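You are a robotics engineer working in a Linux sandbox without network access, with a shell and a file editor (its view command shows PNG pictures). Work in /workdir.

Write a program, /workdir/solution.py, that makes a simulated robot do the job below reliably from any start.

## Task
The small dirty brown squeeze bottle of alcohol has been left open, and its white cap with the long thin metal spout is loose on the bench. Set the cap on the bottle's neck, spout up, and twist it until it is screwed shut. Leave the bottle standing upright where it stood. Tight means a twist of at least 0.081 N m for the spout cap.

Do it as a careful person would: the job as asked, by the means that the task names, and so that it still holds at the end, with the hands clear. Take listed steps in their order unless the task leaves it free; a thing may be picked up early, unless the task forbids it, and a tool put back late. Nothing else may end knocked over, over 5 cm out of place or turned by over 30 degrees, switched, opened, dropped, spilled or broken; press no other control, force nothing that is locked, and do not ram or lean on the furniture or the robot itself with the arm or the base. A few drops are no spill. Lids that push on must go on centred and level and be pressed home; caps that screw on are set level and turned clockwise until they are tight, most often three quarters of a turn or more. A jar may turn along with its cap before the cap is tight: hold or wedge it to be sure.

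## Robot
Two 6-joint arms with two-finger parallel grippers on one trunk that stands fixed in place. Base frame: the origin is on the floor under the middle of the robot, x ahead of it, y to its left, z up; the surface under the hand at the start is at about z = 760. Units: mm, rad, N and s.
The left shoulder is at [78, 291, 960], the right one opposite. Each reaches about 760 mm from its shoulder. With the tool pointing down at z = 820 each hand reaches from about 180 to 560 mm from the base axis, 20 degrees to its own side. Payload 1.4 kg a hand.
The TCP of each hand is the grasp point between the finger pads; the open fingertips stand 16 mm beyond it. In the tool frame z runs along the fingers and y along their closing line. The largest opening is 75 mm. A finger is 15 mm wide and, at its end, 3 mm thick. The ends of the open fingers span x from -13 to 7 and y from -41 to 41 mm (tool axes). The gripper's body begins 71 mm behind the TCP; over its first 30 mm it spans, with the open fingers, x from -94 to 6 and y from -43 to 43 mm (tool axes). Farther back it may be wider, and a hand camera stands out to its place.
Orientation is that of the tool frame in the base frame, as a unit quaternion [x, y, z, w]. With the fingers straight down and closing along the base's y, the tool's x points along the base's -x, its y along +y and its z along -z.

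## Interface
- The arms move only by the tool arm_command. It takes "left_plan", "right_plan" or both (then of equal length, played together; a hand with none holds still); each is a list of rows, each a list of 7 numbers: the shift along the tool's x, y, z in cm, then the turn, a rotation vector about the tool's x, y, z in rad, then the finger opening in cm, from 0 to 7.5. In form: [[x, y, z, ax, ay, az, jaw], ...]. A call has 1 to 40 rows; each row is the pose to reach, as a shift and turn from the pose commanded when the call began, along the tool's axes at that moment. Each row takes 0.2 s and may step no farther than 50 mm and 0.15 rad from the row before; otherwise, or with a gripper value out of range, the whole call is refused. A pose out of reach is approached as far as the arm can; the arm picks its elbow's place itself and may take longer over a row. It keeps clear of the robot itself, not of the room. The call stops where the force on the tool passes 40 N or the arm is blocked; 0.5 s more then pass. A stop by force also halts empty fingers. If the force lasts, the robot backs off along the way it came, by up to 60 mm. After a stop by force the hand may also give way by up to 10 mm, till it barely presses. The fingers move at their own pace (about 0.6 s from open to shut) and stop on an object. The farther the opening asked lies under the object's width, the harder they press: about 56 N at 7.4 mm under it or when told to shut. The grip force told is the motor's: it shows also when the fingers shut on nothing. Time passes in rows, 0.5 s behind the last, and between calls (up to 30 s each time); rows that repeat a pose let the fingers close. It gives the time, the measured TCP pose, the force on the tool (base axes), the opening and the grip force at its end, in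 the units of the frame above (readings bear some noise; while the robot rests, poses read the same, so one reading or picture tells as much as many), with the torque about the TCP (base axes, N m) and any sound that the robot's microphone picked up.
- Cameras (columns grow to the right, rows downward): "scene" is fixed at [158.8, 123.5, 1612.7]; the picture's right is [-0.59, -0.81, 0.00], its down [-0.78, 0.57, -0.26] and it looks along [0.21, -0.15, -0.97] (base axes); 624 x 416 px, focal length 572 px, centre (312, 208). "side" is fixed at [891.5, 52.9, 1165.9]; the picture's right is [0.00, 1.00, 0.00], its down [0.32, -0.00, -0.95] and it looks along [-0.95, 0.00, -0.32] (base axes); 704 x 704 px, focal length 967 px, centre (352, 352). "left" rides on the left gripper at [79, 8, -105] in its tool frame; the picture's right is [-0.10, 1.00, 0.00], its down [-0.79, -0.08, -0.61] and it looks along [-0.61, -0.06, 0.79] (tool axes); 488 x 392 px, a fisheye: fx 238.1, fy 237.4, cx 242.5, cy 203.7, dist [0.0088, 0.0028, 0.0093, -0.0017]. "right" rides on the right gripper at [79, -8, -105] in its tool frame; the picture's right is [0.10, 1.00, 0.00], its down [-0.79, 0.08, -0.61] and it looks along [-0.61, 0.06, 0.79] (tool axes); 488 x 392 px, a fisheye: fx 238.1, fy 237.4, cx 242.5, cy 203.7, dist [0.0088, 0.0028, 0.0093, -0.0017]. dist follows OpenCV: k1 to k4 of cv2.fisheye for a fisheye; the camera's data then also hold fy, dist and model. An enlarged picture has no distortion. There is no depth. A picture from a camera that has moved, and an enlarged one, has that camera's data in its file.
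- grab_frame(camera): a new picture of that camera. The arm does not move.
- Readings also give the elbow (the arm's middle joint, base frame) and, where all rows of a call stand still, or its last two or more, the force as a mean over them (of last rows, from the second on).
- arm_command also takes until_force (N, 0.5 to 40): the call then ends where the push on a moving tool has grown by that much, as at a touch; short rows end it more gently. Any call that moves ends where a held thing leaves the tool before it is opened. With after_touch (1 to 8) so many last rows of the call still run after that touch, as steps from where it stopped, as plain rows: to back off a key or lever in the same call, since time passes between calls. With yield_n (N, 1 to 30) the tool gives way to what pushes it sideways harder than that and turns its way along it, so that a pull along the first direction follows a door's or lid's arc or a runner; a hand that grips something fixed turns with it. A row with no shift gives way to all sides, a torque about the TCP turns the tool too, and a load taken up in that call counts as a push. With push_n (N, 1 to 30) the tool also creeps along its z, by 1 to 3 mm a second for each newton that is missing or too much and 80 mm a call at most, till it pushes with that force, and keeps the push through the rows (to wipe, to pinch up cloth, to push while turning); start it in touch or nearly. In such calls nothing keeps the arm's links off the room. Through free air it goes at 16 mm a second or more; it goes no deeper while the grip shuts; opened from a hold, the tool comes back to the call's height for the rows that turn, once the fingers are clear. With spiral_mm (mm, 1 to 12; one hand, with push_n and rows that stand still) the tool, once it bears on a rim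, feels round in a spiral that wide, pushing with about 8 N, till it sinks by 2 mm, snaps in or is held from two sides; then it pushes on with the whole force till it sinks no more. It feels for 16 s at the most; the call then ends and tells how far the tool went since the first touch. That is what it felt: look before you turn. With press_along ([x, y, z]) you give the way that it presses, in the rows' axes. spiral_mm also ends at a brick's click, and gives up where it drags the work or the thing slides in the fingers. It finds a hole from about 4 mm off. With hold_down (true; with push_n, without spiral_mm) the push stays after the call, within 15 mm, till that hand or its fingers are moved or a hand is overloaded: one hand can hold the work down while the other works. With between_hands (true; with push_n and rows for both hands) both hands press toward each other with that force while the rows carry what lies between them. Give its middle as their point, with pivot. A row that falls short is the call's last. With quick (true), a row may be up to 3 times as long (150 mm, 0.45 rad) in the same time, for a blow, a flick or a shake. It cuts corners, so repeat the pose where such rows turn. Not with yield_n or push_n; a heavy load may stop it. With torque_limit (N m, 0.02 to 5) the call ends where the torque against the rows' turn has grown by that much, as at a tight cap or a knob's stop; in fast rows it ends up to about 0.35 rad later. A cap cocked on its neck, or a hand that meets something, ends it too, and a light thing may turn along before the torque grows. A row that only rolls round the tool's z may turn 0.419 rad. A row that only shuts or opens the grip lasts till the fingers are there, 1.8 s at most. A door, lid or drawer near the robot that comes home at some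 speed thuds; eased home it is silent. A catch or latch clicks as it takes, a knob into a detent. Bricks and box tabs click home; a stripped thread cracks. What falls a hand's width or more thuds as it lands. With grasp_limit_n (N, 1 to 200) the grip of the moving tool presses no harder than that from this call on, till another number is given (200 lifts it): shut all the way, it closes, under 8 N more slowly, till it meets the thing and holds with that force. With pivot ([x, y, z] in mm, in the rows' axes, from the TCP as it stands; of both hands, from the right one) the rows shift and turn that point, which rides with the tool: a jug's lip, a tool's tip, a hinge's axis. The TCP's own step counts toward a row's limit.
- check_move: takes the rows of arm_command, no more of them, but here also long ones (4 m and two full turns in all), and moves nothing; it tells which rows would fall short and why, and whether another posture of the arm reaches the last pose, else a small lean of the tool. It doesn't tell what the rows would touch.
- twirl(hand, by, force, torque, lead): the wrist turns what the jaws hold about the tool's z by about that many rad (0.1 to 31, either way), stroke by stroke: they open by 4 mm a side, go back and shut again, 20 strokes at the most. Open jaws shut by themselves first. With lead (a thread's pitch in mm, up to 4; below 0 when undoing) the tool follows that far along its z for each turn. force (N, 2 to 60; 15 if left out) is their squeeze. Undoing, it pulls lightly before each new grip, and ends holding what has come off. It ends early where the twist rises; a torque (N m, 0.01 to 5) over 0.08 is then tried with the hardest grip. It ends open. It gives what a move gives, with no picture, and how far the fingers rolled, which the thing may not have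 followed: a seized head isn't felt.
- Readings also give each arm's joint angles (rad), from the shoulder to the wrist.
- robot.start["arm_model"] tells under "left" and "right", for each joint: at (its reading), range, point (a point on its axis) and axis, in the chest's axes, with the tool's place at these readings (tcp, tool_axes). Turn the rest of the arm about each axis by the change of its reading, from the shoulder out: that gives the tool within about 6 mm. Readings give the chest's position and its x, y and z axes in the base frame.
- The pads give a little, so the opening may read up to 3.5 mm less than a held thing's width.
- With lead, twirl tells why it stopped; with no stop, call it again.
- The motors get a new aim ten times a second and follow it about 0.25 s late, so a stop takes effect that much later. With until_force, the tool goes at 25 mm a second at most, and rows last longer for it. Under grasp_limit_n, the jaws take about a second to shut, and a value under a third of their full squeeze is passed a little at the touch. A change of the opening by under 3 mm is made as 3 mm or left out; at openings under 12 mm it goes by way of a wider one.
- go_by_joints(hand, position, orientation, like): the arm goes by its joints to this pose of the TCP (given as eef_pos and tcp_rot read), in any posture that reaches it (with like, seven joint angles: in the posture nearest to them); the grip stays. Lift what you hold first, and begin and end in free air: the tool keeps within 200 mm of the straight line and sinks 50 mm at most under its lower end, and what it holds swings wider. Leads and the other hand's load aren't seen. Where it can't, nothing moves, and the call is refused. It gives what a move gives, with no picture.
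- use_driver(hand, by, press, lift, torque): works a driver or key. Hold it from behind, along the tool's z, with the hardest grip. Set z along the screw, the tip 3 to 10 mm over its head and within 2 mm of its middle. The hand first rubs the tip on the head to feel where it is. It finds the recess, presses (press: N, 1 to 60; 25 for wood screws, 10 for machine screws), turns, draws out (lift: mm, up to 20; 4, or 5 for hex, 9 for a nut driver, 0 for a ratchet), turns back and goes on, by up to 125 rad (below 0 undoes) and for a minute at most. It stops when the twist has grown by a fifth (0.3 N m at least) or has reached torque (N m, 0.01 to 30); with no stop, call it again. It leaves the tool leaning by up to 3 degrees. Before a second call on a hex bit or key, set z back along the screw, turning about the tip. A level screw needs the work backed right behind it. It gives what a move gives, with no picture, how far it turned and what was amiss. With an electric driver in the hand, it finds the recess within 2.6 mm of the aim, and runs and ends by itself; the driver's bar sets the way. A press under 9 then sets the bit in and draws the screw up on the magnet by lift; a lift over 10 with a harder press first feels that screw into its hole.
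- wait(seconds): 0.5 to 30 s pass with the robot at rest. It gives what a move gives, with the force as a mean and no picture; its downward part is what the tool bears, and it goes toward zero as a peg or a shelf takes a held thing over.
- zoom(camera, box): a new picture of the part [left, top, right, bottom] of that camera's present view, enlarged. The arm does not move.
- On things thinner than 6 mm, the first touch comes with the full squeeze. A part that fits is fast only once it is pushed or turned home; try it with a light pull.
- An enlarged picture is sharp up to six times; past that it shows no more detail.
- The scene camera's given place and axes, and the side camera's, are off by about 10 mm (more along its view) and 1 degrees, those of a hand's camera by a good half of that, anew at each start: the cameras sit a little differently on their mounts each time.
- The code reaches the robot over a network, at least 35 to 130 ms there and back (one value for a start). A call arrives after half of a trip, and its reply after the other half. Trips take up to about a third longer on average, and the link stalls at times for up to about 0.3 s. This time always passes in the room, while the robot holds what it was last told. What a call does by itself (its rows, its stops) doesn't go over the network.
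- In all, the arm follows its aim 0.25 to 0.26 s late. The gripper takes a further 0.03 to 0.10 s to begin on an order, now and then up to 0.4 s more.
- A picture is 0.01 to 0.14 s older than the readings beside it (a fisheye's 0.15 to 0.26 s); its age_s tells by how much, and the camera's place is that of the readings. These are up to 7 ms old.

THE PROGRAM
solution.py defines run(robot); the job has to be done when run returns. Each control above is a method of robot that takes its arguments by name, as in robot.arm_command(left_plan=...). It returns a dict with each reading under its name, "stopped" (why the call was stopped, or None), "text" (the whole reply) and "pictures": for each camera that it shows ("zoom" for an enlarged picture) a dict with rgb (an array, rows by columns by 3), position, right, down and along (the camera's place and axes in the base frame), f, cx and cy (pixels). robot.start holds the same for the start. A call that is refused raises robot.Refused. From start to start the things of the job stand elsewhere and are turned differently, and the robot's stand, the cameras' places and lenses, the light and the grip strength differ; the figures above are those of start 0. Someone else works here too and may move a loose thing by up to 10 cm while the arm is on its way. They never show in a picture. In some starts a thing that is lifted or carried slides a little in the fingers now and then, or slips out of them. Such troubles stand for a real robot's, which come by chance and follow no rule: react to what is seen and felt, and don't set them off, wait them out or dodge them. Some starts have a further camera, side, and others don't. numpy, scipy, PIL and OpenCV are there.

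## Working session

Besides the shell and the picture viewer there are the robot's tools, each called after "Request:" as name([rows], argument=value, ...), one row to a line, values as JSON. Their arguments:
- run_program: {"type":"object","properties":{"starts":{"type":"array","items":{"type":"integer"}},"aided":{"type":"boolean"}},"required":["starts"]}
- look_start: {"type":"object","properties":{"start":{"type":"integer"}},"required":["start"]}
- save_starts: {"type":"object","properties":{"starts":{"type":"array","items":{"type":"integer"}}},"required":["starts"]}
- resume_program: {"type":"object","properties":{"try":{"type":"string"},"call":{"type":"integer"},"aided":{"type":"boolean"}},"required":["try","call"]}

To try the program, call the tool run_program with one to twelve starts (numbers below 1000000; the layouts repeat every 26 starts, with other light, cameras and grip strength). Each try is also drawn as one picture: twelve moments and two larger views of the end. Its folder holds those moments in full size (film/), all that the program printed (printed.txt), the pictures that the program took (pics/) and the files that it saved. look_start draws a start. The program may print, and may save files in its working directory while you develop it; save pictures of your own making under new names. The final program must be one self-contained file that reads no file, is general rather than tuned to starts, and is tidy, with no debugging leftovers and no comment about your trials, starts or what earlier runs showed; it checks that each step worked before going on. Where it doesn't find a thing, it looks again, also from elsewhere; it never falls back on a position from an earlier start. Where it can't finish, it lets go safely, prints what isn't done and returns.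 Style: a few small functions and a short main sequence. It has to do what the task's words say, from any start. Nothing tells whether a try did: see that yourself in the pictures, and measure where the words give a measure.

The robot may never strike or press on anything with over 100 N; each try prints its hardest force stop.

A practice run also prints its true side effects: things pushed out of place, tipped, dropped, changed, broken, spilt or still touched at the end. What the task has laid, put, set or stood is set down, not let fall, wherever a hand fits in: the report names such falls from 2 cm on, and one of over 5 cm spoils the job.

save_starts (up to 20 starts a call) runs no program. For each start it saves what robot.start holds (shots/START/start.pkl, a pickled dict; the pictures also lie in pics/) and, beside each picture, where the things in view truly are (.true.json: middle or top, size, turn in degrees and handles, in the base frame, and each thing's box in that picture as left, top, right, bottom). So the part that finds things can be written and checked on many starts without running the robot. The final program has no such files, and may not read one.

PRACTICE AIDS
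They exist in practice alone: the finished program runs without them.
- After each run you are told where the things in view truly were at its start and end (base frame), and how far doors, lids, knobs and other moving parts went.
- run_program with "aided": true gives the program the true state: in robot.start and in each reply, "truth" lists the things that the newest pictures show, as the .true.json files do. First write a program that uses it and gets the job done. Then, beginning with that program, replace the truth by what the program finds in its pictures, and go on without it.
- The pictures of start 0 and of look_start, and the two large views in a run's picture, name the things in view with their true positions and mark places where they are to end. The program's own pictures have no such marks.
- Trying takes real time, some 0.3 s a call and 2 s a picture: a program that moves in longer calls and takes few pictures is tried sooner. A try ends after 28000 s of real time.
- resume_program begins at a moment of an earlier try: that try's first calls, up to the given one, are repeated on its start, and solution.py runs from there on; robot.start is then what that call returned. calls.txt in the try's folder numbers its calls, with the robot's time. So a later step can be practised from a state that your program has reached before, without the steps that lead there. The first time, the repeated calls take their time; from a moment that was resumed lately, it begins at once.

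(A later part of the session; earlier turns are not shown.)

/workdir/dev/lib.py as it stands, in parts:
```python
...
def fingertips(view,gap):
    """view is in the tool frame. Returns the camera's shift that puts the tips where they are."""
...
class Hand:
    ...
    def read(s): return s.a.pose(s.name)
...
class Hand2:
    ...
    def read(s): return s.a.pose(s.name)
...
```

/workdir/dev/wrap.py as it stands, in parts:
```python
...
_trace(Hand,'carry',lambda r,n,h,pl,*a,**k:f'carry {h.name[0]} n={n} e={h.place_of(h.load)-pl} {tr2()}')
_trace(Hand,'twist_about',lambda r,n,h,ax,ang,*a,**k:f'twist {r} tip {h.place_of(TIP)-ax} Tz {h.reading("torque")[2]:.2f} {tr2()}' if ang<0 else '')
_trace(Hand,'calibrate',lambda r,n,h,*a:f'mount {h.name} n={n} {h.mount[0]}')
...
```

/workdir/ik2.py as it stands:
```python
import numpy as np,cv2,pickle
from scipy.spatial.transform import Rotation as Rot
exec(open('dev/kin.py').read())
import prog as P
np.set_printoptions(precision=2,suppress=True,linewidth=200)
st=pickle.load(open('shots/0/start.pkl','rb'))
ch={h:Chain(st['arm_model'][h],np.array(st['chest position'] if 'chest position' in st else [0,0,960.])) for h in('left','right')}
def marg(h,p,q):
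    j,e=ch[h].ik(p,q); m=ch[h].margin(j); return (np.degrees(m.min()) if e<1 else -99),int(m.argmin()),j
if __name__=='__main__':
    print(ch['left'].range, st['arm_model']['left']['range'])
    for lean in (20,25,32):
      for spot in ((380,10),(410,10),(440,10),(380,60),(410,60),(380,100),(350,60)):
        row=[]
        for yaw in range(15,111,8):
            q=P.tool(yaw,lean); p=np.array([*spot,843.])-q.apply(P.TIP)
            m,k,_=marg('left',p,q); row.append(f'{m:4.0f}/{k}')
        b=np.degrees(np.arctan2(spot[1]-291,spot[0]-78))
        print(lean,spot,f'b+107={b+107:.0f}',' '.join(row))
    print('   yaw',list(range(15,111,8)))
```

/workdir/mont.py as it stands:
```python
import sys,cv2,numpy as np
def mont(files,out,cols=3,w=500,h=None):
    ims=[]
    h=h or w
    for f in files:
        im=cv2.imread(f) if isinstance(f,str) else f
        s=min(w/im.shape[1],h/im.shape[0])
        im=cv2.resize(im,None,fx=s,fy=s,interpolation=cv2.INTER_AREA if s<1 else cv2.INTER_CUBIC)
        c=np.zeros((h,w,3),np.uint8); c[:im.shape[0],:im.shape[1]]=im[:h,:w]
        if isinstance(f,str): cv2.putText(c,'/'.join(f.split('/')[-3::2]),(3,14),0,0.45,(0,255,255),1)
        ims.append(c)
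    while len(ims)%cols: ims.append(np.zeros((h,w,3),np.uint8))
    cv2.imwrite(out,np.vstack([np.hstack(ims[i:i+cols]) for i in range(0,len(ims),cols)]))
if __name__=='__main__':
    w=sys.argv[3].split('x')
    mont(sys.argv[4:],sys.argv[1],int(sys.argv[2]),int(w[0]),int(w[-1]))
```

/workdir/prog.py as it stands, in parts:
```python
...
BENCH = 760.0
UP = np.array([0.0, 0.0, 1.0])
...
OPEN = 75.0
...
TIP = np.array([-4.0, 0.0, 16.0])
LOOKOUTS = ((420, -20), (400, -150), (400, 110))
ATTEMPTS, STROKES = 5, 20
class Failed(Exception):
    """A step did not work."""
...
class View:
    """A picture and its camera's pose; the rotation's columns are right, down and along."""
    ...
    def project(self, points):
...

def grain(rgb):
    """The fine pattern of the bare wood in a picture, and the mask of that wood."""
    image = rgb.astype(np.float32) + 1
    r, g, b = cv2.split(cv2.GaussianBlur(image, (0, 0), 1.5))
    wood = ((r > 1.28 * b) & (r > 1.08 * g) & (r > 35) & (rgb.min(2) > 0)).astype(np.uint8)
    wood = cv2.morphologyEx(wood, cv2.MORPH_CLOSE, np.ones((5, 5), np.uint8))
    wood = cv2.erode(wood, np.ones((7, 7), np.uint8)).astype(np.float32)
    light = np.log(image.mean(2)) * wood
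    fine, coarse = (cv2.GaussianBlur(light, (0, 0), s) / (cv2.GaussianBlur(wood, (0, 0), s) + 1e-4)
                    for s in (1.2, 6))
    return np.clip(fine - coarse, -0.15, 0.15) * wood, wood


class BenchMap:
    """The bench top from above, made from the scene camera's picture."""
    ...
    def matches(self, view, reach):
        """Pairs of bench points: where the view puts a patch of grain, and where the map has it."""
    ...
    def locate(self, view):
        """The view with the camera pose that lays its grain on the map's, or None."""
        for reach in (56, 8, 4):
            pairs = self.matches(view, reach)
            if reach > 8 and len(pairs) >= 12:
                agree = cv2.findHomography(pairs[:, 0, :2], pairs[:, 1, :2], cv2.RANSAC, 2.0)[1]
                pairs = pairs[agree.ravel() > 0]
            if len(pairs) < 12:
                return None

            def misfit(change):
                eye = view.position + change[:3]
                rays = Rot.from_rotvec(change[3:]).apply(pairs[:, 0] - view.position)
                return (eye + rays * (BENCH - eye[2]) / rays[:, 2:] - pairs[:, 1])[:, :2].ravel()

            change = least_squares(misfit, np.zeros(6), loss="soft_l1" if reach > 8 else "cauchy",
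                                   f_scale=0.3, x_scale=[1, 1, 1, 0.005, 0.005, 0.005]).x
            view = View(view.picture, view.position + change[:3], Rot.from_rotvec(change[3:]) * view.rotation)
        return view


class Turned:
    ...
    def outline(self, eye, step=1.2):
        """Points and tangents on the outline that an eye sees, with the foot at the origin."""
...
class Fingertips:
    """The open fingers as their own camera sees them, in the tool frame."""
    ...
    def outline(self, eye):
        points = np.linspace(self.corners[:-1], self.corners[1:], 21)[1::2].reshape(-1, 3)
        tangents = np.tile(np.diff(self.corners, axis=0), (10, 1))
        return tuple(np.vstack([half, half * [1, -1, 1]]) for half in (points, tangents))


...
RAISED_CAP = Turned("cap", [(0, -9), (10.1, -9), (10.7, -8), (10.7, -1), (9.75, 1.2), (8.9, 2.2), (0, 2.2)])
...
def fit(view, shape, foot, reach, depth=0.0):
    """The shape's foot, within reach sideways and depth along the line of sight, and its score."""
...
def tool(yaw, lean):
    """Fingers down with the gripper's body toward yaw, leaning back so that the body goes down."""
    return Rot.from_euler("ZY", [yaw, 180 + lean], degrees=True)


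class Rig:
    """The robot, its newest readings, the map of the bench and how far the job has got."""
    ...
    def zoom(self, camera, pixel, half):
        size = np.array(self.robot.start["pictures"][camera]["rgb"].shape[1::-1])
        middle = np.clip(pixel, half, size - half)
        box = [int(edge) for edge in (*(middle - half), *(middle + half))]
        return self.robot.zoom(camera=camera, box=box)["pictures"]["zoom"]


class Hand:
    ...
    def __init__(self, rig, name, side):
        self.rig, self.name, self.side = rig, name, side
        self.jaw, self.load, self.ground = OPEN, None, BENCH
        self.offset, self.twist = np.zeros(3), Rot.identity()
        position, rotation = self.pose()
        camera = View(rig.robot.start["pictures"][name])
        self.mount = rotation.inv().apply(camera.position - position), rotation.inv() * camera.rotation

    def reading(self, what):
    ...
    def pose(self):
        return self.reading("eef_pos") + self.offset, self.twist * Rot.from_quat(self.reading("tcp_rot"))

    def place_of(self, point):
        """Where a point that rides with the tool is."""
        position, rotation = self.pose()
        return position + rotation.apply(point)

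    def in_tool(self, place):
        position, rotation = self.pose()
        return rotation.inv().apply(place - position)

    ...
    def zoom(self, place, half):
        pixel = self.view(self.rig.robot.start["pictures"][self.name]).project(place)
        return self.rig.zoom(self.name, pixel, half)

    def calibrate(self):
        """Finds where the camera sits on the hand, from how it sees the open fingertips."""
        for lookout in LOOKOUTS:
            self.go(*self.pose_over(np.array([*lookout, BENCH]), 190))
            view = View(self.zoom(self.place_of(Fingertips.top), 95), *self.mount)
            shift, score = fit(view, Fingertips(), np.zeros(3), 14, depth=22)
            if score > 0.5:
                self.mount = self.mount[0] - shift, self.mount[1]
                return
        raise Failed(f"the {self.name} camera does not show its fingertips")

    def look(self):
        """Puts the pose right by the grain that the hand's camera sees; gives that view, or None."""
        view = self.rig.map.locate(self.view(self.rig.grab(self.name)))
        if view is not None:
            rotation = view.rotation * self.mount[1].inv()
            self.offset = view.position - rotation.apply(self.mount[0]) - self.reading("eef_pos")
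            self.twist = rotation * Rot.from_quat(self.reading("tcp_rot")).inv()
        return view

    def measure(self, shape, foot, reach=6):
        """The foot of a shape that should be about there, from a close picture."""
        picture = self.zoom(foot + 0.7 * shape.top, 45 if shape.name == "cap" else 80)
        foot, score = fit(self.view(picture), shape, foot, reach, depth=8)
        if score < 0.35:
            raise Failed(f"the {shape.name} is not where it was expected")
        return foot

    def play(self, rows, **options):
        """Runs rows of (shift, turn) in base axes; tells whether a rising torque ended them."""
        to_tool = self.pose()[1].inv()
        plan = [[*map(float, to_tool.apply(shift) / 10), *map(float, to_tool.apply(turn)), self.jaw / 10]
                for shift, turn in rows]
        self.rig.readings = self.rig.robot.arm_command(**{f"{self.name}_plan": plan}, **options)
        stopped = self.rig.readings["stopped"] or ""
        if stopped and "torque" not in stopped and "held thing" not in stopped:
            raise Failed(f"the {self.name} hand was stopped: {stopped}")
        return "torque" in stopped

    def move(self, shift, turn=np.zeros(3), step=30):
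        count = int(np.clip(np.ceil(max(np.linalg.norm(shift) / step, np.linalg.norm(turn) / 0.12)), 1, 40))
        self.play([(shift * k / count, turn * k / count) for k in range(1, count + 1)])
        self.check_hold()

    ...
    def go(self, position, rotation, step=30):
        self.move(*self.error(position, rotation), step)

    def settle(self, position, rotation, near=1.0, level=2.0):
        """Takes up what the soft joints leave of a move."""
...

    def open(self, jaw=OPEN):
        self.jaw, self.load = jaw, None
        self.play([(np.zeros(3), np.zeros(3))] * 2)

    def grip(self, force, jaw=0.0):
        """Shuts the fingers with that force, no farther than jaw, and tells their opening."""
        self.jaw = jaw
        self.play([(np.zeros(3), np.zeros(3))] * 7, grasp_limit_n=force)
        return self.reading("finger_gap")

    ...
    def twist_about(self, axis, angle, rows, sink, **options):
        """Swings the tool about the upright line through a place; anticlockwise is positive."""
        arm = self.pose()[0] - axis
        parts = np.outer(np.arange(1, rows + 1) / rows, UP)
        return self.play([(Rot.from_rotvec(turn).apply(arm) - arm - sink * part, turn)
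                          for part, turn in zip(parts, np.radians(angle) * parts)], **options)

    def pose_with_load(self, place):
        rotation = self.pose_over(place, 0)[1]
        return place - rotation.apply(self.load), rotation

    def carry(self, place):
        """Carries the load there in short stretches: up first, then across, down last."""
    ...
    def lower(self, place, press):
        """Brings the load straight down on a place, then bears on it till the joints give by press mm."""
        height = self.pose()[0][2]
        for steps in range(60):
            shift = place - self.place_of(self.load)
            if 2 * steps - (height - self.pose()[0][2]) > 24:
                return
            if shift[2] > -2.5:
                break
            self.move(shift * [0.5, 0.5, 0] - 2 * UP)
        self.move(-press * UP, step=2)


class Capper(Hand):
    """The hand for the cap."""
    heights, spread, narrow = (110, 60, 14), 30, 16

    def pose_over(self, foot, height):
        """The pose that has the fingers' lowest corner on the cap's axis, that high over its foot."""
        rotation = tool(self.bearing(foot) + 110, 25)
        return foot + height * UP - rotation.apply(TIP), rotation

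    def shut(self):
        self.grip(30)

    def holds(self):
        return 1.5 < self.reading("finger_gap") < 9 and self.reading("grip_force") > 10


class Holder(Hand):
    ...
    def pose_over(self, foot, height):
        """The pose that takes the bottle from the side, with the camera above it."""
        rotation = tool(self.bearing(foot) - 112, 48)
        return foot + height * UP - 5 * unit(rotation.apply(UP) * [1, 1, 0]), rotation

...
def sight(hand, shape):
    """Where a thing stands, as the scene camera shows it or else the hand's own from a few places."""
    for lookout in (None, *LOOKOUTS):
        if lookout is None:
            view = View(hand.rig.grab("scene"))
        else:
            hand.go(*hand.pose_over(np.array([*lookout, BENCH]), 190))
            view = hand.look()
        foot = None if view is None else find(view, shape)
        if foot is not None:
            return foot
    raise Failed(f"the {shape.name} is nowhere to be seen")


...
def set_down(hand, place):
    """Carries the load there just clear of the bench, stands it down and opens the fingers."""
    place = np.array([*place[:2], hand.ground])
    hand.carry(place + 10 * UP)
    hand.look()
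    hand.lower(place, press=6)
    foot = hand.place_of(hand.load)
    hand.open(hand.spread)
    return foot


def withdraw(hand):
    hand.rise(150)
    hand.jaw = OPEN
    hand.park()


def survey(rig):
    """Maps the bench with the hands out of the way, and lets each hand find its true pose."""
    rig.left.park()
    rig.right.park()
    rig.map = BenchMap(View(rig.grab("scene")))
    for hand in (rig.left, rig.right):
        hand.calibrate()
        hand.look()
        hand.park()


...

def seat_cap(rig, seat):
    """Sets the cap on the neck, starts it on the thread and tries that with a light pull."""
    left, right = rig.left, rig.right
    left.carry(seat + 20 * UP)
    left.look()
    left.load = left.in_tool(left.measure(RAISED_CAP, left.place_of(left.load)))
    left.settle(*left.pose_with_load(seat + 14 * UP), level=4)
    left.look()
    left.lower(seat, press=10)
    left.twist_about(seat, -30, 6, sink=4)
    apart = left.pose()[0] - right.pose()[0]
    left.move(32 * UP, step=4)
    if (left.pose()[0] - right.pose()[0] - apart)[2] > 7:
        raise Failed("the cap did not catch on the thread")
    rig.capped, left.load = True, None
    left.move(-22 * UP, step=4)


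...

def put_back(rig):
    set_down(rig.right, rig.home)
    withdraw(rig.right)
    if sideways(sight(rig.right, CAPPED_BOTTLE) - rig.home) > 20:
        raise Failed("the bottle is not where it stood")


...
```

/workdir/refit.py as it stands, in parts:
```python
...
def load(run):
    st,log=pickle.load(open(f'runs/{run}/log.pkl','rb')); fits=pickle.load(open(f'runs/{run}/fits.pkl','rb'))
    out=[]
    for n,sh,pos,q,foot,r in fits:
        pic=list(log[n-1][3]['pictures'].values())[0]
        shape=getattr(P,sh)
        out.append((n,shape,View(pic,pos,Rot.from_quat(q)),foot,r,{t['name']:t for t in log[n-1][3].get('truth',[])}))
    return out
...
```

Request:
resume_program(try="023_start17", call=146, aided=true)

```text
start 17: the program ran to its end; ended at 391 s after 101 calls; force stops 0; side effects: alcohol bottle is still touched; alcohol bottle/cap is still touched; picture: runs/026_start17/film.png
truly, at the start (base frame, mm): alcohol squeeze bottle middle [412.0, -9.0, 802.0], turned 125.0 degrees; spout cap middle [360.0, 10.0, 782.0], turned 90.0 degrees; bottle side middle [404.0, 3.0, 797.0], slid to -0.0 (shut 0.0, open 5.0); star screwdriver middle [547.0, 74.0, 822.0], turned 90.0 degrees; flat screwdriver middle [547.0, 98.0, 822.0], turned 90.0 degrees; three-wing screwdriver middle [547.0, 122.0, 822.0], turned 90.0 degrees; screwdriver rack middle [545.0, 85.0, 794.0], turned 90.0 degrees; customer phone middle [582.0, -108.0, 764.0], turned 88.0 degrees; customer phone middle [585.0, -195.0, 764.0], turned 92.0 degrees; bottle cap middle [610.0, 215.0, 872.0], turned 30.0 degrees; replacement battery middle [585.0, -20.0, 762.0], turned 93.0 degrees; bit case lid middle [582.0, -315.0, 780.0], turned to -0.0 degrees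 (shut 0.0, open 110.0); bit case middle [580.0, -315.0, 769.0], turned 90.0 degrees; alcohol refill bottle middle [610.0, 215.0, 817.0], turned 30.0 degrees; jar lid middle [675.0, -290.0, 832.0], turned 100.0 degrees; solder reel middle [560.0, -420.0, 774.0], turned 110.0 degrees
truly, at the end (base frame, mm): alcohol squeeze bottle middle [387.0, 68.0, 805.0], turned 128.0 degrees; spout cap middle [388.0, 68.0, 869.0], turned -177.0 degrees; bottle side middle [378.0, 80.0, 800.0], slid to -0.0 (shut 0.0, open 5.0); screwdriver rack middle [545.0, 85.0, 794.0], turned 90.0 degrees; star screwdriver middle [547.0, 74.0, 822.0], turned 90.0 degrees; flat screwdriver middle [547.0, 98.0, 822.0], turned 90.0 degrees; three-wing screwdriver middle [547.0, 122.0, 822.0], turned 90.0 degrees; replacement battery middle [585.0, -20.0, 762.0], turned 93.0 degrees; parts tray middle [640.0, 105.0, 767.0], turned 90.0 degrees; customer phone middle [582.0, -108.0, 764.0], turned 88.0 degrees; alcohol refill bottle middle [610.0, 215.0, 817.0], turned 30.0 degrees; opening pick middle [666.0, 13.0, 761.0], turned -160.0 degrees; opening pick middle [671.0, -21.0, 761.0], turned 130.0 degrees; nylon spudger middle [708.0, 41.0, 762.0], turned 93.0 degrees; customer phone middle [585.0, -195.0, 764.0], turned 92.0 degrees; distilled water bottle middle [640.0, 295.0, 827.0], turned 30.0 degrees
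truly, parts that move: bottle side slides from 0 (shut) to 5 (open) mm: -0 at the start, -0 to -0 on the way, -0 at the end; bit case lid turns from 0 (shut) to 110 (open) degrees: -0 at the start, -0 to -0 on the way, -0 at the end
cap -136.0 z845.0 bot 129.0 z760.0 rel 95.0
0.03  hand -19.4 cap -155.0 z846.0 bot 129.0 z761.0 rel 76.0 Tz 0.1 -0.06 []
0.03 in row 6 (left hand): the torque gre hand -1.2 cap -156.0 z845.0 bot 129.0 z761.0 rel 75.0 Tz -0.01 0.02 []
0.03 in row 5 (left hand): the torque gre hand -0.6 cap -156.0 z846.0 bot 129.0 z761.0 rel 75.0 Tz -0.01 0.0 []
0.05 in row 13 (left hand): the torque gr hand -5.1 cap -162.0 z846.0 bot 129.0 z761.0 rel 69.0 Tz 0.04 -0.05 []
0.05 in row 4 (left hand): the torque gre hand -0.3 cap -162.0 z846.0 bot 129.0 z761.0 rel 69.0 Tz 0.04 -0.01 []
0.05 in row 4 (left hand): the torque gre hand -0.5 cap -162.0 z846.0 bot 129.0 z761.0 rel 69.0 Tz 0.05 -0.08 []
0.07 in row 6 (left hand): the torque gre hand -0.7 cap -162.0 z846.0 bot 129.0 z761.0 rel 69.0 Tz 0.05 0.01 []
0.07 in row 18 (left hand): the torque gr hand -6.6 cap -169.0 z848.0 bot 129.0 z763.0 rel 62.0 Tz 0.08 -0.03 []
0.07 in row 4 (left hand): the torque gre hand -0.1 cap -170.0 z849.0 bot 129.0 z764.0 rel 61.0 Tz 0.0 0.0 []
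0.09 in row 3 (left hand): the torque gre hand -0.3 cap -170.0 z848.0 bot 129.0 z764.0 rel 61.0 Tz 0.08 -0.03 []
0.09 in row 4 (left hand): the torque gre hand -0.0 cap -170.0 z848.0 bot 129.0 z763.0 rel 61.0 Tz 0.02 -0.09 []
0.09 in row 4 (left hand): the torque gre hand -0.1 cap -171.0 z848.0 bot 129.0 z763.0 rel 60.0 Tz 0.01 -0.03 []
0.12 in row 4 (left hand): the torque gre hand -0.4 cap -171.0 z848.0 bot 129.0 z763.0 rel 60.0 Tz 0.07 -0.06 []
0.12 in row 5 (left hand): the torque gre hand -0.3 cap -171.0 z849.0 bot 129.0 z764.0 rel 60.0 Tz 0.06 -0.03 []
0.15 in row 5 (left hand): the torque gre hand -0.9 cap -172.0 z848.0 bot 129.0 z764.0 rel 59.0 Tz 0.07 -0.06 []
0.15 in row 5 (left hand): the torque gre hand -0.7 cap -172.0 z847.0 bot 129.0 z762.0 rel 59.0 Tz 0.04 0.0 []
0.2 in row 18 (left hand): the torque gr hand -6.0 cap -177.0 z848.0 bot 128.0 z764.0 rel 55.0 Tz 0.1 -0.1 []
0.2 in row 7 (left hand): the torque gre hand -0.7 cap -177.0 z848.0 bot 128.0 z763.0 rel 55.0 Tz 0.07 -0.07 []
0.25 in row 8 (left hand): the torque gre hand -1.0 cap -178.0 z848.0 bot 128.0 z764.0 rel 54.0 Tz 0.06 -0.09 []
0.3 in row 10 (left hand): the torque gr hand -2.2 cap -178.0 z848.0 bot 128.0 z764.0 rel 54.0 Tz 0.09 -0.1 []
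```

```bash
cd /workdir; cat > ang.py <<'E'
import sys,glob,re,pickle
for d in sorted(sum([glob.glob(f'runs/{a}*') for a in sys.argv[1:]],[])):
    tr=open(d+'/trace.txt').read().split('\n')
    def rel(l):
        m=re.findall(r' y(-?\d+)',l); return int(m[0])-int(m[1]) if len(m)>1 else None
    pulls=[i for i,l in enumerate(tr) if ' pull ' in l]
    if not pulls: continue
    lo=[l for l in tr[:pulls[-1]] if 'lower l' in l][-1]
    r0=rel(lo)
    if r0 is None: continue
    tw=[(l,rel(l)) for l in tr[pulls[-1]:] if ' twist ' in l]
    print(d[5:],' '.join(('T' if 'True' in l else '')+str((r0-r)%360) for l,r in tw[-5:] if r is not None),'end',(r0-rel(tr[-2]))%360 if rel(tr[-2]) is not None else None)
E
python ang.py 022 023
```

```text
022_start13 233 258 T262 T264 T267 end 268
022_start14 206 234 T261 T264 T266 end 266
022_start5 228 258 T262 T264 T266 end 267
023_start17 230 258 T261 T264 T266 end 267
023_start19 203 232 T260 T264 T266 end 267
023_start20 237 254 T260 T263 T265 end 265
023_start21 204 232 T259 T262 T265 end 265
023_start23 232 260 T263 T270 T270 end 271
023_start24 230 258 T261 T263 T264 end 265
023_start25 207 238 T259 T262 T266 end 267
023_start26  end 340
023_start28 209 239 T260 T270 T270 end 270
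023_start29  end 349
023_start30 264 270 T270 T269 T270 end 270
```

```bash
cd /workdir; cat runs/02[023]_start*/trace.txt | grep "grip l" | awk '{print int($4)}' | sort -n | uniq -c | tr '\n' ';'; echo; cat runs/02[023]_start*/trace.txt | grep "settle l" | sed 's/.*n=\([0-9]*\).*/\1/' | sort -n | uniq -c | tr '\n' ';'; echo;  cat runs/02[023]_start*/trace.txt | grep "settle r" | sed 's/.*n=\([0-9]*\).*/\1/' | sort -n | uniq -c | tr '\n' ';'; echo; cat runs/02[23]_start*/trace.txt | grep "fit Fingertips" | awk '{print $NF}' | sort -n | uniq -c | tr '\n' ';'
```

```text
      4 2;     31 3;      1 6;     17 17;    169 18;     16 19;
     13 0;     73 1;    108 2;     46 3;     21 4;     17 5;     11 6;      7 7;      4 8;      4 9;
     15 0;     18 1;     19 2;     23 3;     20 4;      7 5;      2 6;      2 7;      2 9;      2 10;
      1 0.47;      1 0.50;      1 0.51;      1 0.54;      2 0.55;      1 0.58;      1 0.59;      1 0.61;      3 0.64;      4 0.65;      2 0.66;      5 0.67;      4 0.68;      8 0.69;      1 0.70;      1 0.71;      1 0.72;      3 0.74;      4 0.75;      6 0.76;      7 0.77;      2 0.78;      1 0.79;
```

```bash
cd /workdir; grep -E "fit Fingertips" runs/02[23]_start*/trace.txt | awk '$NF<0.62' | cut -c1-100; grep -E "mount left" runs/023_start27/trace.txt; cat > t24.py <<'E'
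import sys,pickle,re
from refit import *
ims=[]
for run,n in [a.split(':') for a in sys.argv[1:]]:
    st,log=pickle.load(open(f'runs/{run}/log.pkl','rb'))
    class R: start=st
    rig=Rig(R); n=int(n); h=getattr(rig,log[n-1][2]['camera'])
    v=View(log[n-1][3]['pictures']['zoom'],*h.mount); sh=Fingertips()
    s,sc=fit(v,sh,np.zeros(3),14,depth=22); print(run,n,s,sc)
    pts,_=sh.outline(None); uv=v.project(s+pts); im=np.clip(v.rgb[:,:,::-1]*1.6,0,255).astype(np.uint8).copy()
    for u in uv: cv2.circle(im,tuple((u*16).astype(int).tolist()),14,(0,255,0),-1,cv2.LINE_AA,4)
    ims.append(cv2.resize(im,(480,480)))
mont(ims,'v/m.png',3,480)
E
```

```text
runs/023_start24/trace.txt:[9] fit Fingertips [ -0.3   2.2 -10.2] 0.58
runs/023_start25/trace.txt:[5] fit Fingertips [-6.4  2.1 -3.6] 0.61
runs/023_start27/trace.txt:[5] fit Fingertips [  3.5  -0.7 -11.7] 0.54
runs/023_start27/trace.txt:[24] fit Fingertips [  6.4  -2.9 -10.5] 0.50
runs/023_start27/trace.txt:[43] fit Fingertips [ 0.7 -0.3 -1. ] 0.51
runs/023_start27/trace.txt:[62] fit Fingertips [-7.5  3.3 12.4] 0.55
runs/023_start27/trace.txt:[82] fit Fingertips [ 0.8 -0.4 -1.5] 0.55
runs/023_start28/trace.txt:[5] fit Fingertips [-16.8  -3.2   8.2] 0.47
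runs/023_start30/trace.txt:[5] fit Fingertips [ 4.8 -2.2  5.1] 0.59
[5] mount left n=2 [ 76.5   8.1 -93.6]
[24] mount left n=2 [ 70.1  11.  -83.1]
[43] mount left n=2 [ 69.4  11.3 -82.1]
[62] mount left n=2 [ 76.9   7.9 -94.5]
[82] mount left n=2 [ 76.1   8.3 -93. ]
```

```bash
cd /workdir; python t24.py 023_start24:9 023_start25:5 023_start27:5 023_start27:24 023_start28:5 023_start30:5; grep -E "Fingertips|mount" runs/023_start28/trace.txt
```

```text
023_start24 9 [ -0.3   2.2 -10.2] 0.57811755
023_start25 5 [-6.4  2.1 -3.6] 0.6070478
023_start27 5 [  3.5  -0.7 -11.7] 0.5359679
023_start27 24 [-8.   4.3  7.1] 0.695262
023_start28 5 [-16.8  -3.2   8.2] 0.4657508
023_start30 5 [ 4.8 -2.2  5.1] 0.59044874
[5] fit Fingertips [-16.8  -3.2   8.2] 0.47
[7] fit Fingertips [ -4.1  -7.1 -10.7] 0.76
[7] mount left n=4 [ 84.   14.6 -94.7]
[11] fit Fingertips [-2.   0.6 -3.6] 0.67
[11] mount right n=2 [  81.9   -8.  -101.4]
[152]    ! ['stopped in row 12 (left hand): the torque grew by the amount asked; the commanded pose is now the measured one'] | cap 397,57,847 y-158 t2 bot 399,56,762 y170 t2 s1.2
[159]    ! ['stopped in row 6 (left hand): the torque grew by the amount asked; the commanded pose is now the measured one'] | cap 397,58,849 y-168 t2 bot 398,56,764 y170 t2 s1.3
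[166]    ! ['stopped in row 3 (left hand): the torque grew by the amount asked; the commanded pose is now the measured one'] | cap 397,58,850 y-168 t2 bot 398,57,765 y170 t2 s1.2
```

View /workdir/v/m.png

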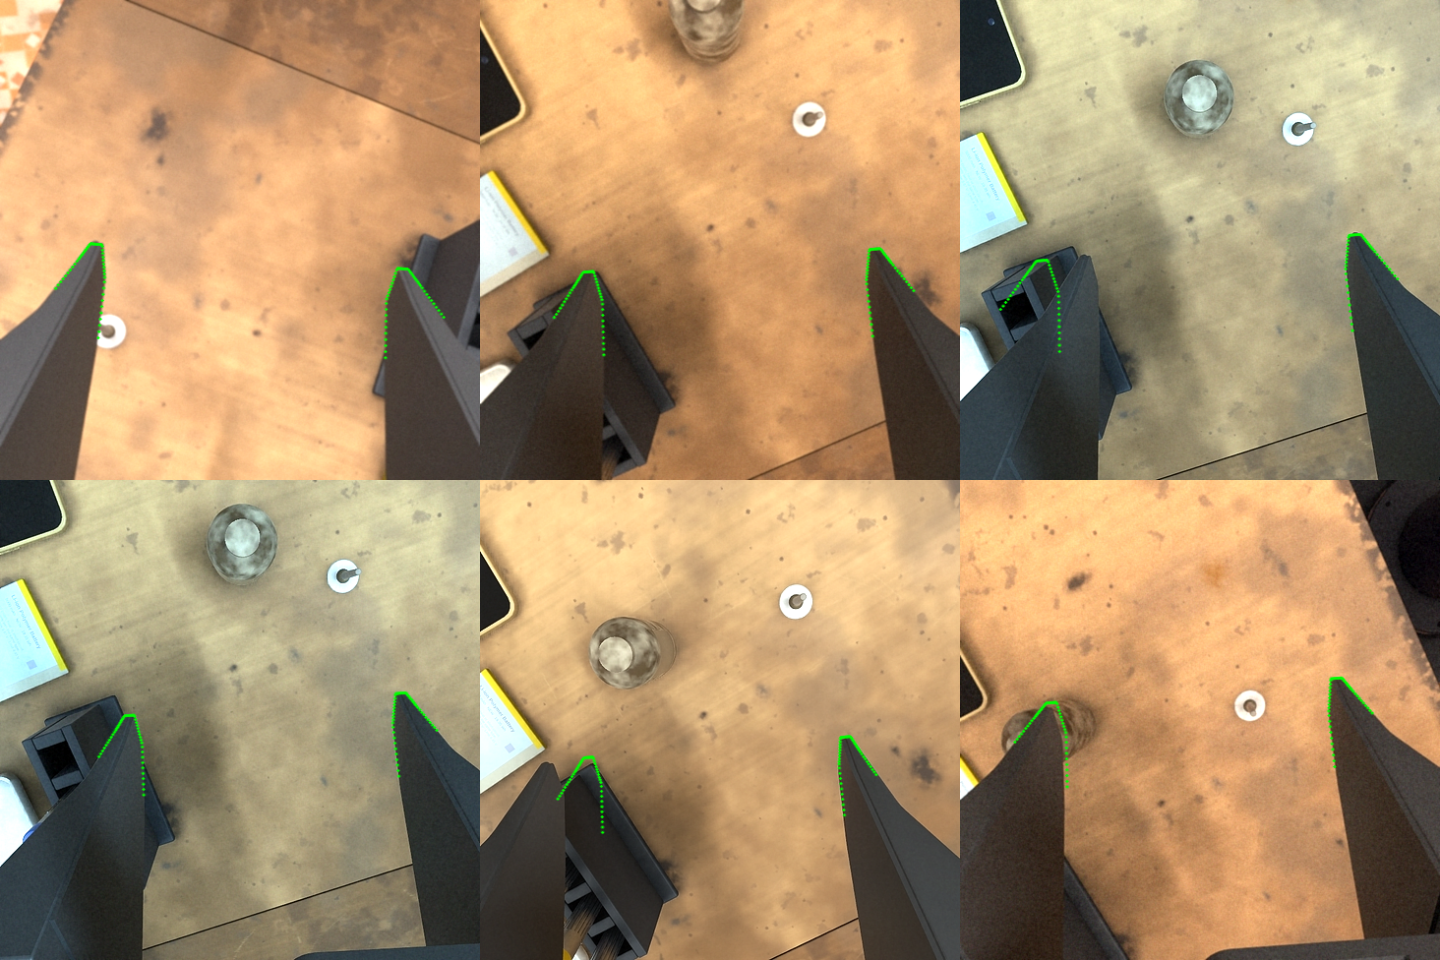

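```bash
cd /workdir; cat > t20.py <<'E'
from ik2 import *
for p in ((300,0,950),(300,-100,950),(300,-130,950),(310,100,950),(300,0,930),(300,-110,930)):
    row=[]
    for d in ((0,0,0),(25,0,0),(0,0,15),(25,-20,15)):
        m,k,_=marg('left',np.array(p,float)+d,P.tool(0,0)); row.append(f'{m:4.0f}/{k}')
    for d in ((0,0,0),(25,-20,15)):
        m,k,_=marg('left',np.array(p,float)+d,P.tool(0,-10)); row.append(f'{m:4.0f}/{k}')
    print(p,*row)
E
python t20.py
```

```text
(300, 0, 950)   10/3    7/3    7/3    0/3   19/3   12/3
(300, -100, 950)  -99/3  -99/3  -99/3  -99/3    2/3  -99/3
(300, -130, 950)  -99/3  -99/3  -99/3  -99/3  -99/3  -99/3
(310, 100, 950)   16/3   15/3   13/3   10/3   25/3   20/3
(300, 0, 930)   15/3   12/3   11/3    6/3   24/3   16/3
(300, -110, 930)  -99/3  -99/3  -99/3  -99/3    5/3  -99/3
```

```bash
cd /workdir; python - <<'E'
s=open('prog.py').read()
def rep(a,b,n=1):
    global s
    assert s.count(a)==n,(a,s.count(a))
    s=s.replace(a,b)
def between(a,b,new):
    global s
    i=s.index(a); j=s.index(b,i)
    s=s[:i]+new+s[j:]
rep('LOOKOUTS = ((420, -20), (400, -150), (400, 110))','LOOKOUTS = np.array([(300.0, 30.0, 940.0), (300.0, 160.0, 940.0), (350.0, 100.0, 940.0)])')
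between('def grain(rgb):','    wood = cv2.morphologyEx','''def grain(rgb):
    """The fine pattern of the bare wood in a top view of the bench, and the mask of that wood."""
    image = rgb.astype(np.float32) + 1
    r, g, b = cv2.split(np.log(cv2.GaussianBlur(image, (0, 0), 1.5)))
    wood = rgb.min(2) > 0
    middle = wood & (np.abs(np.linspace(-1, 1, rgb.shape[1])) < 0.33)
    for quality, margin in ((r - b, 0.38), (r - g, 0.19), (r, 1.4)):
        wood &= quality > np.percentile(quality[middle], 80) - margin
''')
rep("cv2.morphologyEx(wood, cv2.MORPH_CLOSE","cv2.morphologyEx(wood.astype(np.uint8), cv2.MORPH_CLOSE")
rep("for reach in (56, 8, 4):","for reach in (100, 8, 4):")
rep('''        self.mount = rotation.inv().apply(camera.position - position), rotation.inv() * camera.rotation
''','''        self.mount = self.given_mount = self.in_tool(camera.position), rotation.inv() * camera.rotation
''')
rep('''        position, rotation = self.pose()
        camera = View(rig.robot.start["pictures"][name])
        self.mount = self.given_mount = self.in_tool(camera.position), rotation.inv() * camera.rotation
''','''        camera = View(rig.robot.start["pictures"][name])
        self.mount = self.given_mount = self.in_tool(camera.position), self.pose()[1].inv() * camera.rotation
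''')
between('    def calibrate(self):','    def look(self):','''    def calibrate(self):
        """Finds where the camera sits on the hand, from how it sees the open fingertips."""
        best = 0.0
        for lookout in LOOKOUTS:
            self.go_to_lookout(lookout)
            view = View(self.zoom(self.place_of(Fingertips.top), 95), *self.given_mount)
            shift, score = fit(view, Fingertips(), np.zeros(3), 14, depth=22)
            if score > best:
                best, self.mount = score, (self.given_mount[0] - shift, self.given_mount[1])
            if best > 0.66:
                break
        if best < 0.5 or self.look() is None:
            raise Failed(f"the {self.name} camera does not make out its fingertips and the bench")

''')
rep('''    def measure(self, shape, foot, reach=6):''','''    def measure(self, shape, foot, reach=6, depth=8):''')
rep("foot, reach, depth=8)\n        if score","foot, reach, depth)\n        if score")
rep('''tells whether a rising torque ended them."""''','''gives the reason for a harmless stop, if any."""''')
rep('''        return "torque" in stopped
''','''        return stopped
''')
rep('''    def open(self, jaw=OPEN):''','''    def go_to_lookout(self, lookout):
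        self.go(lookout * [1, self.side, 1], tool(0, 0))

    def open(self, jaw):''')
between('        """Brings the load straight down','class Capper','''        """Steers the load straight down on a place, then bears on it till the joints give by press mm."""
        height = self.pose()[0][2]
        for sunk in range(0, 120, 2):
            shift = place - self.place_of(self.load)
            press -= 2 * (shift[2] > -2.5)
            if press < 0 or sunk - (height - self.pose()[0][2]) > 24:
                return
            self.move(shift * [0.7, 0.7, 0] - 2 * UP)


''')
rep('''            hand.go(*hand.pose_over(np.array([*lookout, BENCH]), 190))
''','''            hand.go_to_lookout(lookout)
''')
rep('''    foot = hand.place_of(hand.load)
    hand.open(hand.spread)
    return foot
''','''    hand.open(hand.spread)
    return place
''')
rep('''    hand.look()
    foot = hand.measure(shape, foot)
''','''    hand.look()
    foot = hand.measure(shape, foot, reach=10)
''')
rep('''        hand.calibrate()
        hand.look()
''','''        hand.calibrate()
''')
between('def seat_cap','def put_back','''def start_thread(left, right, neck):
    """Lowers the cap on the neck, steered by the holding hand's camera, and twists it a little.

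    Tells whether it then holds against a light pull."""
    for height in (18, 8):
        left.lower(right.place_of(neck) + height * UP, press=0)
        left.load = left.in_tool(right.measure(RAISED_CAP, left.place_of(left.load)))
    left.lower(right.place_of(neck), press=10)
    left.twist_about(left.place_of(left.load), -30, 6, sink=4)
    apart = left.pose()[0] - right.pose()[0]
    left.move(32 * UP, step=4)
    return (left.pose()[0] - right.pose()[0] - apart)[2] < 6


def seat_cap(rig, seat):
    """Brings the cap over the neck and sets it on till it catches on the thread."""
    left, right = rig.left, rig.right
    neck = right.in_tool(seat)
    for _ in range(4):
        left.carry(right.place_of(neck) + 30 * UP)
        left.go(*left.pose_with_load(right.place_of(neck) + 30 * UP))
        left.look()
        left.load = left.in_tool(left.measure(RAISED_CAP, left.place_of(left.load), depth=20))
        if start_thread(left, right, neck):
            rig.capped, left.load = True, None
            left.move(-22 * UP, step=4)
            return
    raise Failed("the cap did not catch on the thread")


def return_to_cap(hand, seat):
    """Brings the empty fingers down round the spout of a cap that is on already."""
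    hand.go(*hand.pose_over(seat, 63))
    hand.look()
    hand.settle(*hand.pose_over(seat, 14))


def grip_rim(hand, foot):
    """Takes the cap by its rim; gives its foot."""
    foot, height = hand.measure(RAISED_CAP, foot), -4
    for _ in range(3):
        hand.settle(*hand.pose_over(foot, height), near=1.5, level=1.5)
        gap = hand.grip(28)
        if 17 < gap < 21.5:
            return foot
        height += -2 if gap < 12 else 2
        hand.open(32)
    raise Failed("the fingers do not get the cap's rim")


def stroke(rig, foot, angle, torque):
    """One clockwise twist of the cap, up to that torque. Gives the cap's foot and why it stopped."""
    hand = rig.left
    foot = grip_rim(hand, foot)
    stopped = hand.twist_about(foot, -angle, 14, sink=3, torque_limit=torque)
    hand.open(32)
    hand.go(*hand.pose_over(foot, -4))
    if stopped:
        rig.right.move(-5 * UP, step=2)
    return foot, stopped


def screw_cap(rig, foot):
    """Twists the cap till two strokes in a row meet more than the twist asked for, then snugs it home."""
    rig.left.open(32)
    stops = 0
    for _ in range(STROKES):
        foot, stopped = stroke(rig, foot, 30, torque=0.1)
        stops = stops + ("torque" in stopped) if stopped else 0
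        if stops == 2:
            break
    else:
        raise Failed("the cap did not come tight")
    for _ in range(2):
        foot, _ = stroke(rig, foot, 8, torque=0.2)
    rig.tight = True
    rig.left.open(40)
    withdraw(rig.left)


''')
open('prog.py','w').write(s)
w=open('dev/wrap.py').read()
w=w.replace("f'twist {r} tip","f'twist {\"True\" if \"torque\" in r else \"Left\" if r else \"False\"} tip")
open('dev/wrap.py','w').write(w)
E
cat > t25.py <<'E'
import sys,pickle,glob,time,importlib.util
from refit import *
sp=importlib.util.spec_from_file_location('o','dev/prog_v2.py'); O=importlib.util.module_from_spec(sp); sp.loader.exec_module(O)
for d in sorted(glob.glob('runs/023*')):
    st,log=pickle.load(open(d+'/log.pkl','rb'))
    sc=log[2][3]['pictures']['scene']; mo,mn=O.BenchMap(O.View(sc)),BenchMap(View(sc))
    out=[]; t0=time.time(); cnt=0
    for i,(n,t,k,r,_) in enumerate(log[:110]):
        if t in('gleft','gright'):
            pic=r['pictures'][t[1:]]; a=mo.locate(O.View(pic)); b=mn.locate(View(pic)); cnt+=1
            out.append(t[1]+(('%.1f'%np.linalg.norm(a.position-b.position)) if a and b else ('N' if b else 'O' if a else 'X'))+('/%d'%len(mn.matches(b,4)) if b else ''))
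    print(d[9:],*out,'%.1fs'%((time.time()-t0)/cnt))
E
python t25.py
```

```text
start17 l0.1/403 r0.2/310 l0.0/322 l0.1/277 l0.0/216 r0.1/270 r0.1/260 r0.1/250 r0.0/250 r0.1/211 r0.1/242 l0.2/198 l0.3/192 1.6s
start19 l0.1/362 r0.0/352 l0.1/290 l0.1/255 l0.0/206 r0.0/293 r0.0/285 r0.0/263 r0.0/256 r0.0/228 r0.0/254 l0.0/199 l0.2/184 l0.0/199 1.6s
start20 l0.0/351 r0.1/220 l0.0/259 l0.0/190 l0.0/164 r0.0/229 r0.0/226 r0.0/228 r0.0/127 r0.0/92 r0.1/122 l0.1/134 l0.1/129 1.5s
start21 l0.2/409 r0.1/357 l0.2/263 l0.1/218 l0.1/173 r0.0/284 r0.0/277 r0.0/271 r0.0/284 r0.0/250 r0.0/283 l0.1/201 l0.0/197 l0.0/196 1.6s
start23 l0.0/372 r0.4/211 l0.1/267 l0.1/244 l0.0/182 r0.2/264 r0.1/252 r0.2/243 r0.1/126 r0.1/93 r0.0/124 l0.1/147 l0.0/138 1.7s
start24 l0.2/363 r0.1/346 l0.1/277 l0.0/257 l0.0/195 r0.1/315 r0.0/285 r0.1/248 r0.0/254 r0.0/235 r0.0/250 l0.2/177 l0.2/162 1.7s
start25 l0.2/436 r0.1/351 l0.1/357 l0.1/294 l0.0/219 r0.3/293 r0.0/278 r0.1/240 r0.0/267 r0.0/248 r0.0/258 l0.3/223 l0.3/212 1.6s
start26 l0.1/440 r0.1/340 l0.0/337 l0.5/240 l0.1/181 r0.0/266 r0.1/279 r0.0/280 r0.1/260 r0.0/223 r0.0/260 l0.1/217 l0.1/192 l0.0/197 1.6s
start27 lN/393 r0.1/333 lN/301 lN/393 r0.1/345 lN/300 lN/392 r0.1/342 lN/303 lN/393 r0.1/352 lN/299 lN/390 r0.2/354 lN/298 1.4s
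start28 l0.2/431 r0.0/388 l0.1/366 l0.0/290 l0.0/223 r0.0/368 r0.0/351 r0.0/301 r0.0/274 r0.1/257 r0.0/277 l0.1/236 l0.1/224 1.7s
start29 l0.0/415 r0.0/325 l0.1/355 l0.1/236 l0.1/184 r0.1/270 r0.0/269 r0.0/254 r0.0/225 r0.0/196 l0.1/218 1.7s
start30 l0.2/379 r0.1/263 l0.1/267 l0.1/217 l0.0/177 r0.0/270 r0.0/284 r0.0/289 r0.1/191 r0.1/162 r0.1/191 l0.2/151 l0.1/143 1.7s
```

```bash
cd /workdir; cat prog.py dev/wrap.py > solution.py; python -c "import solution"
```

```text
(no output)
```

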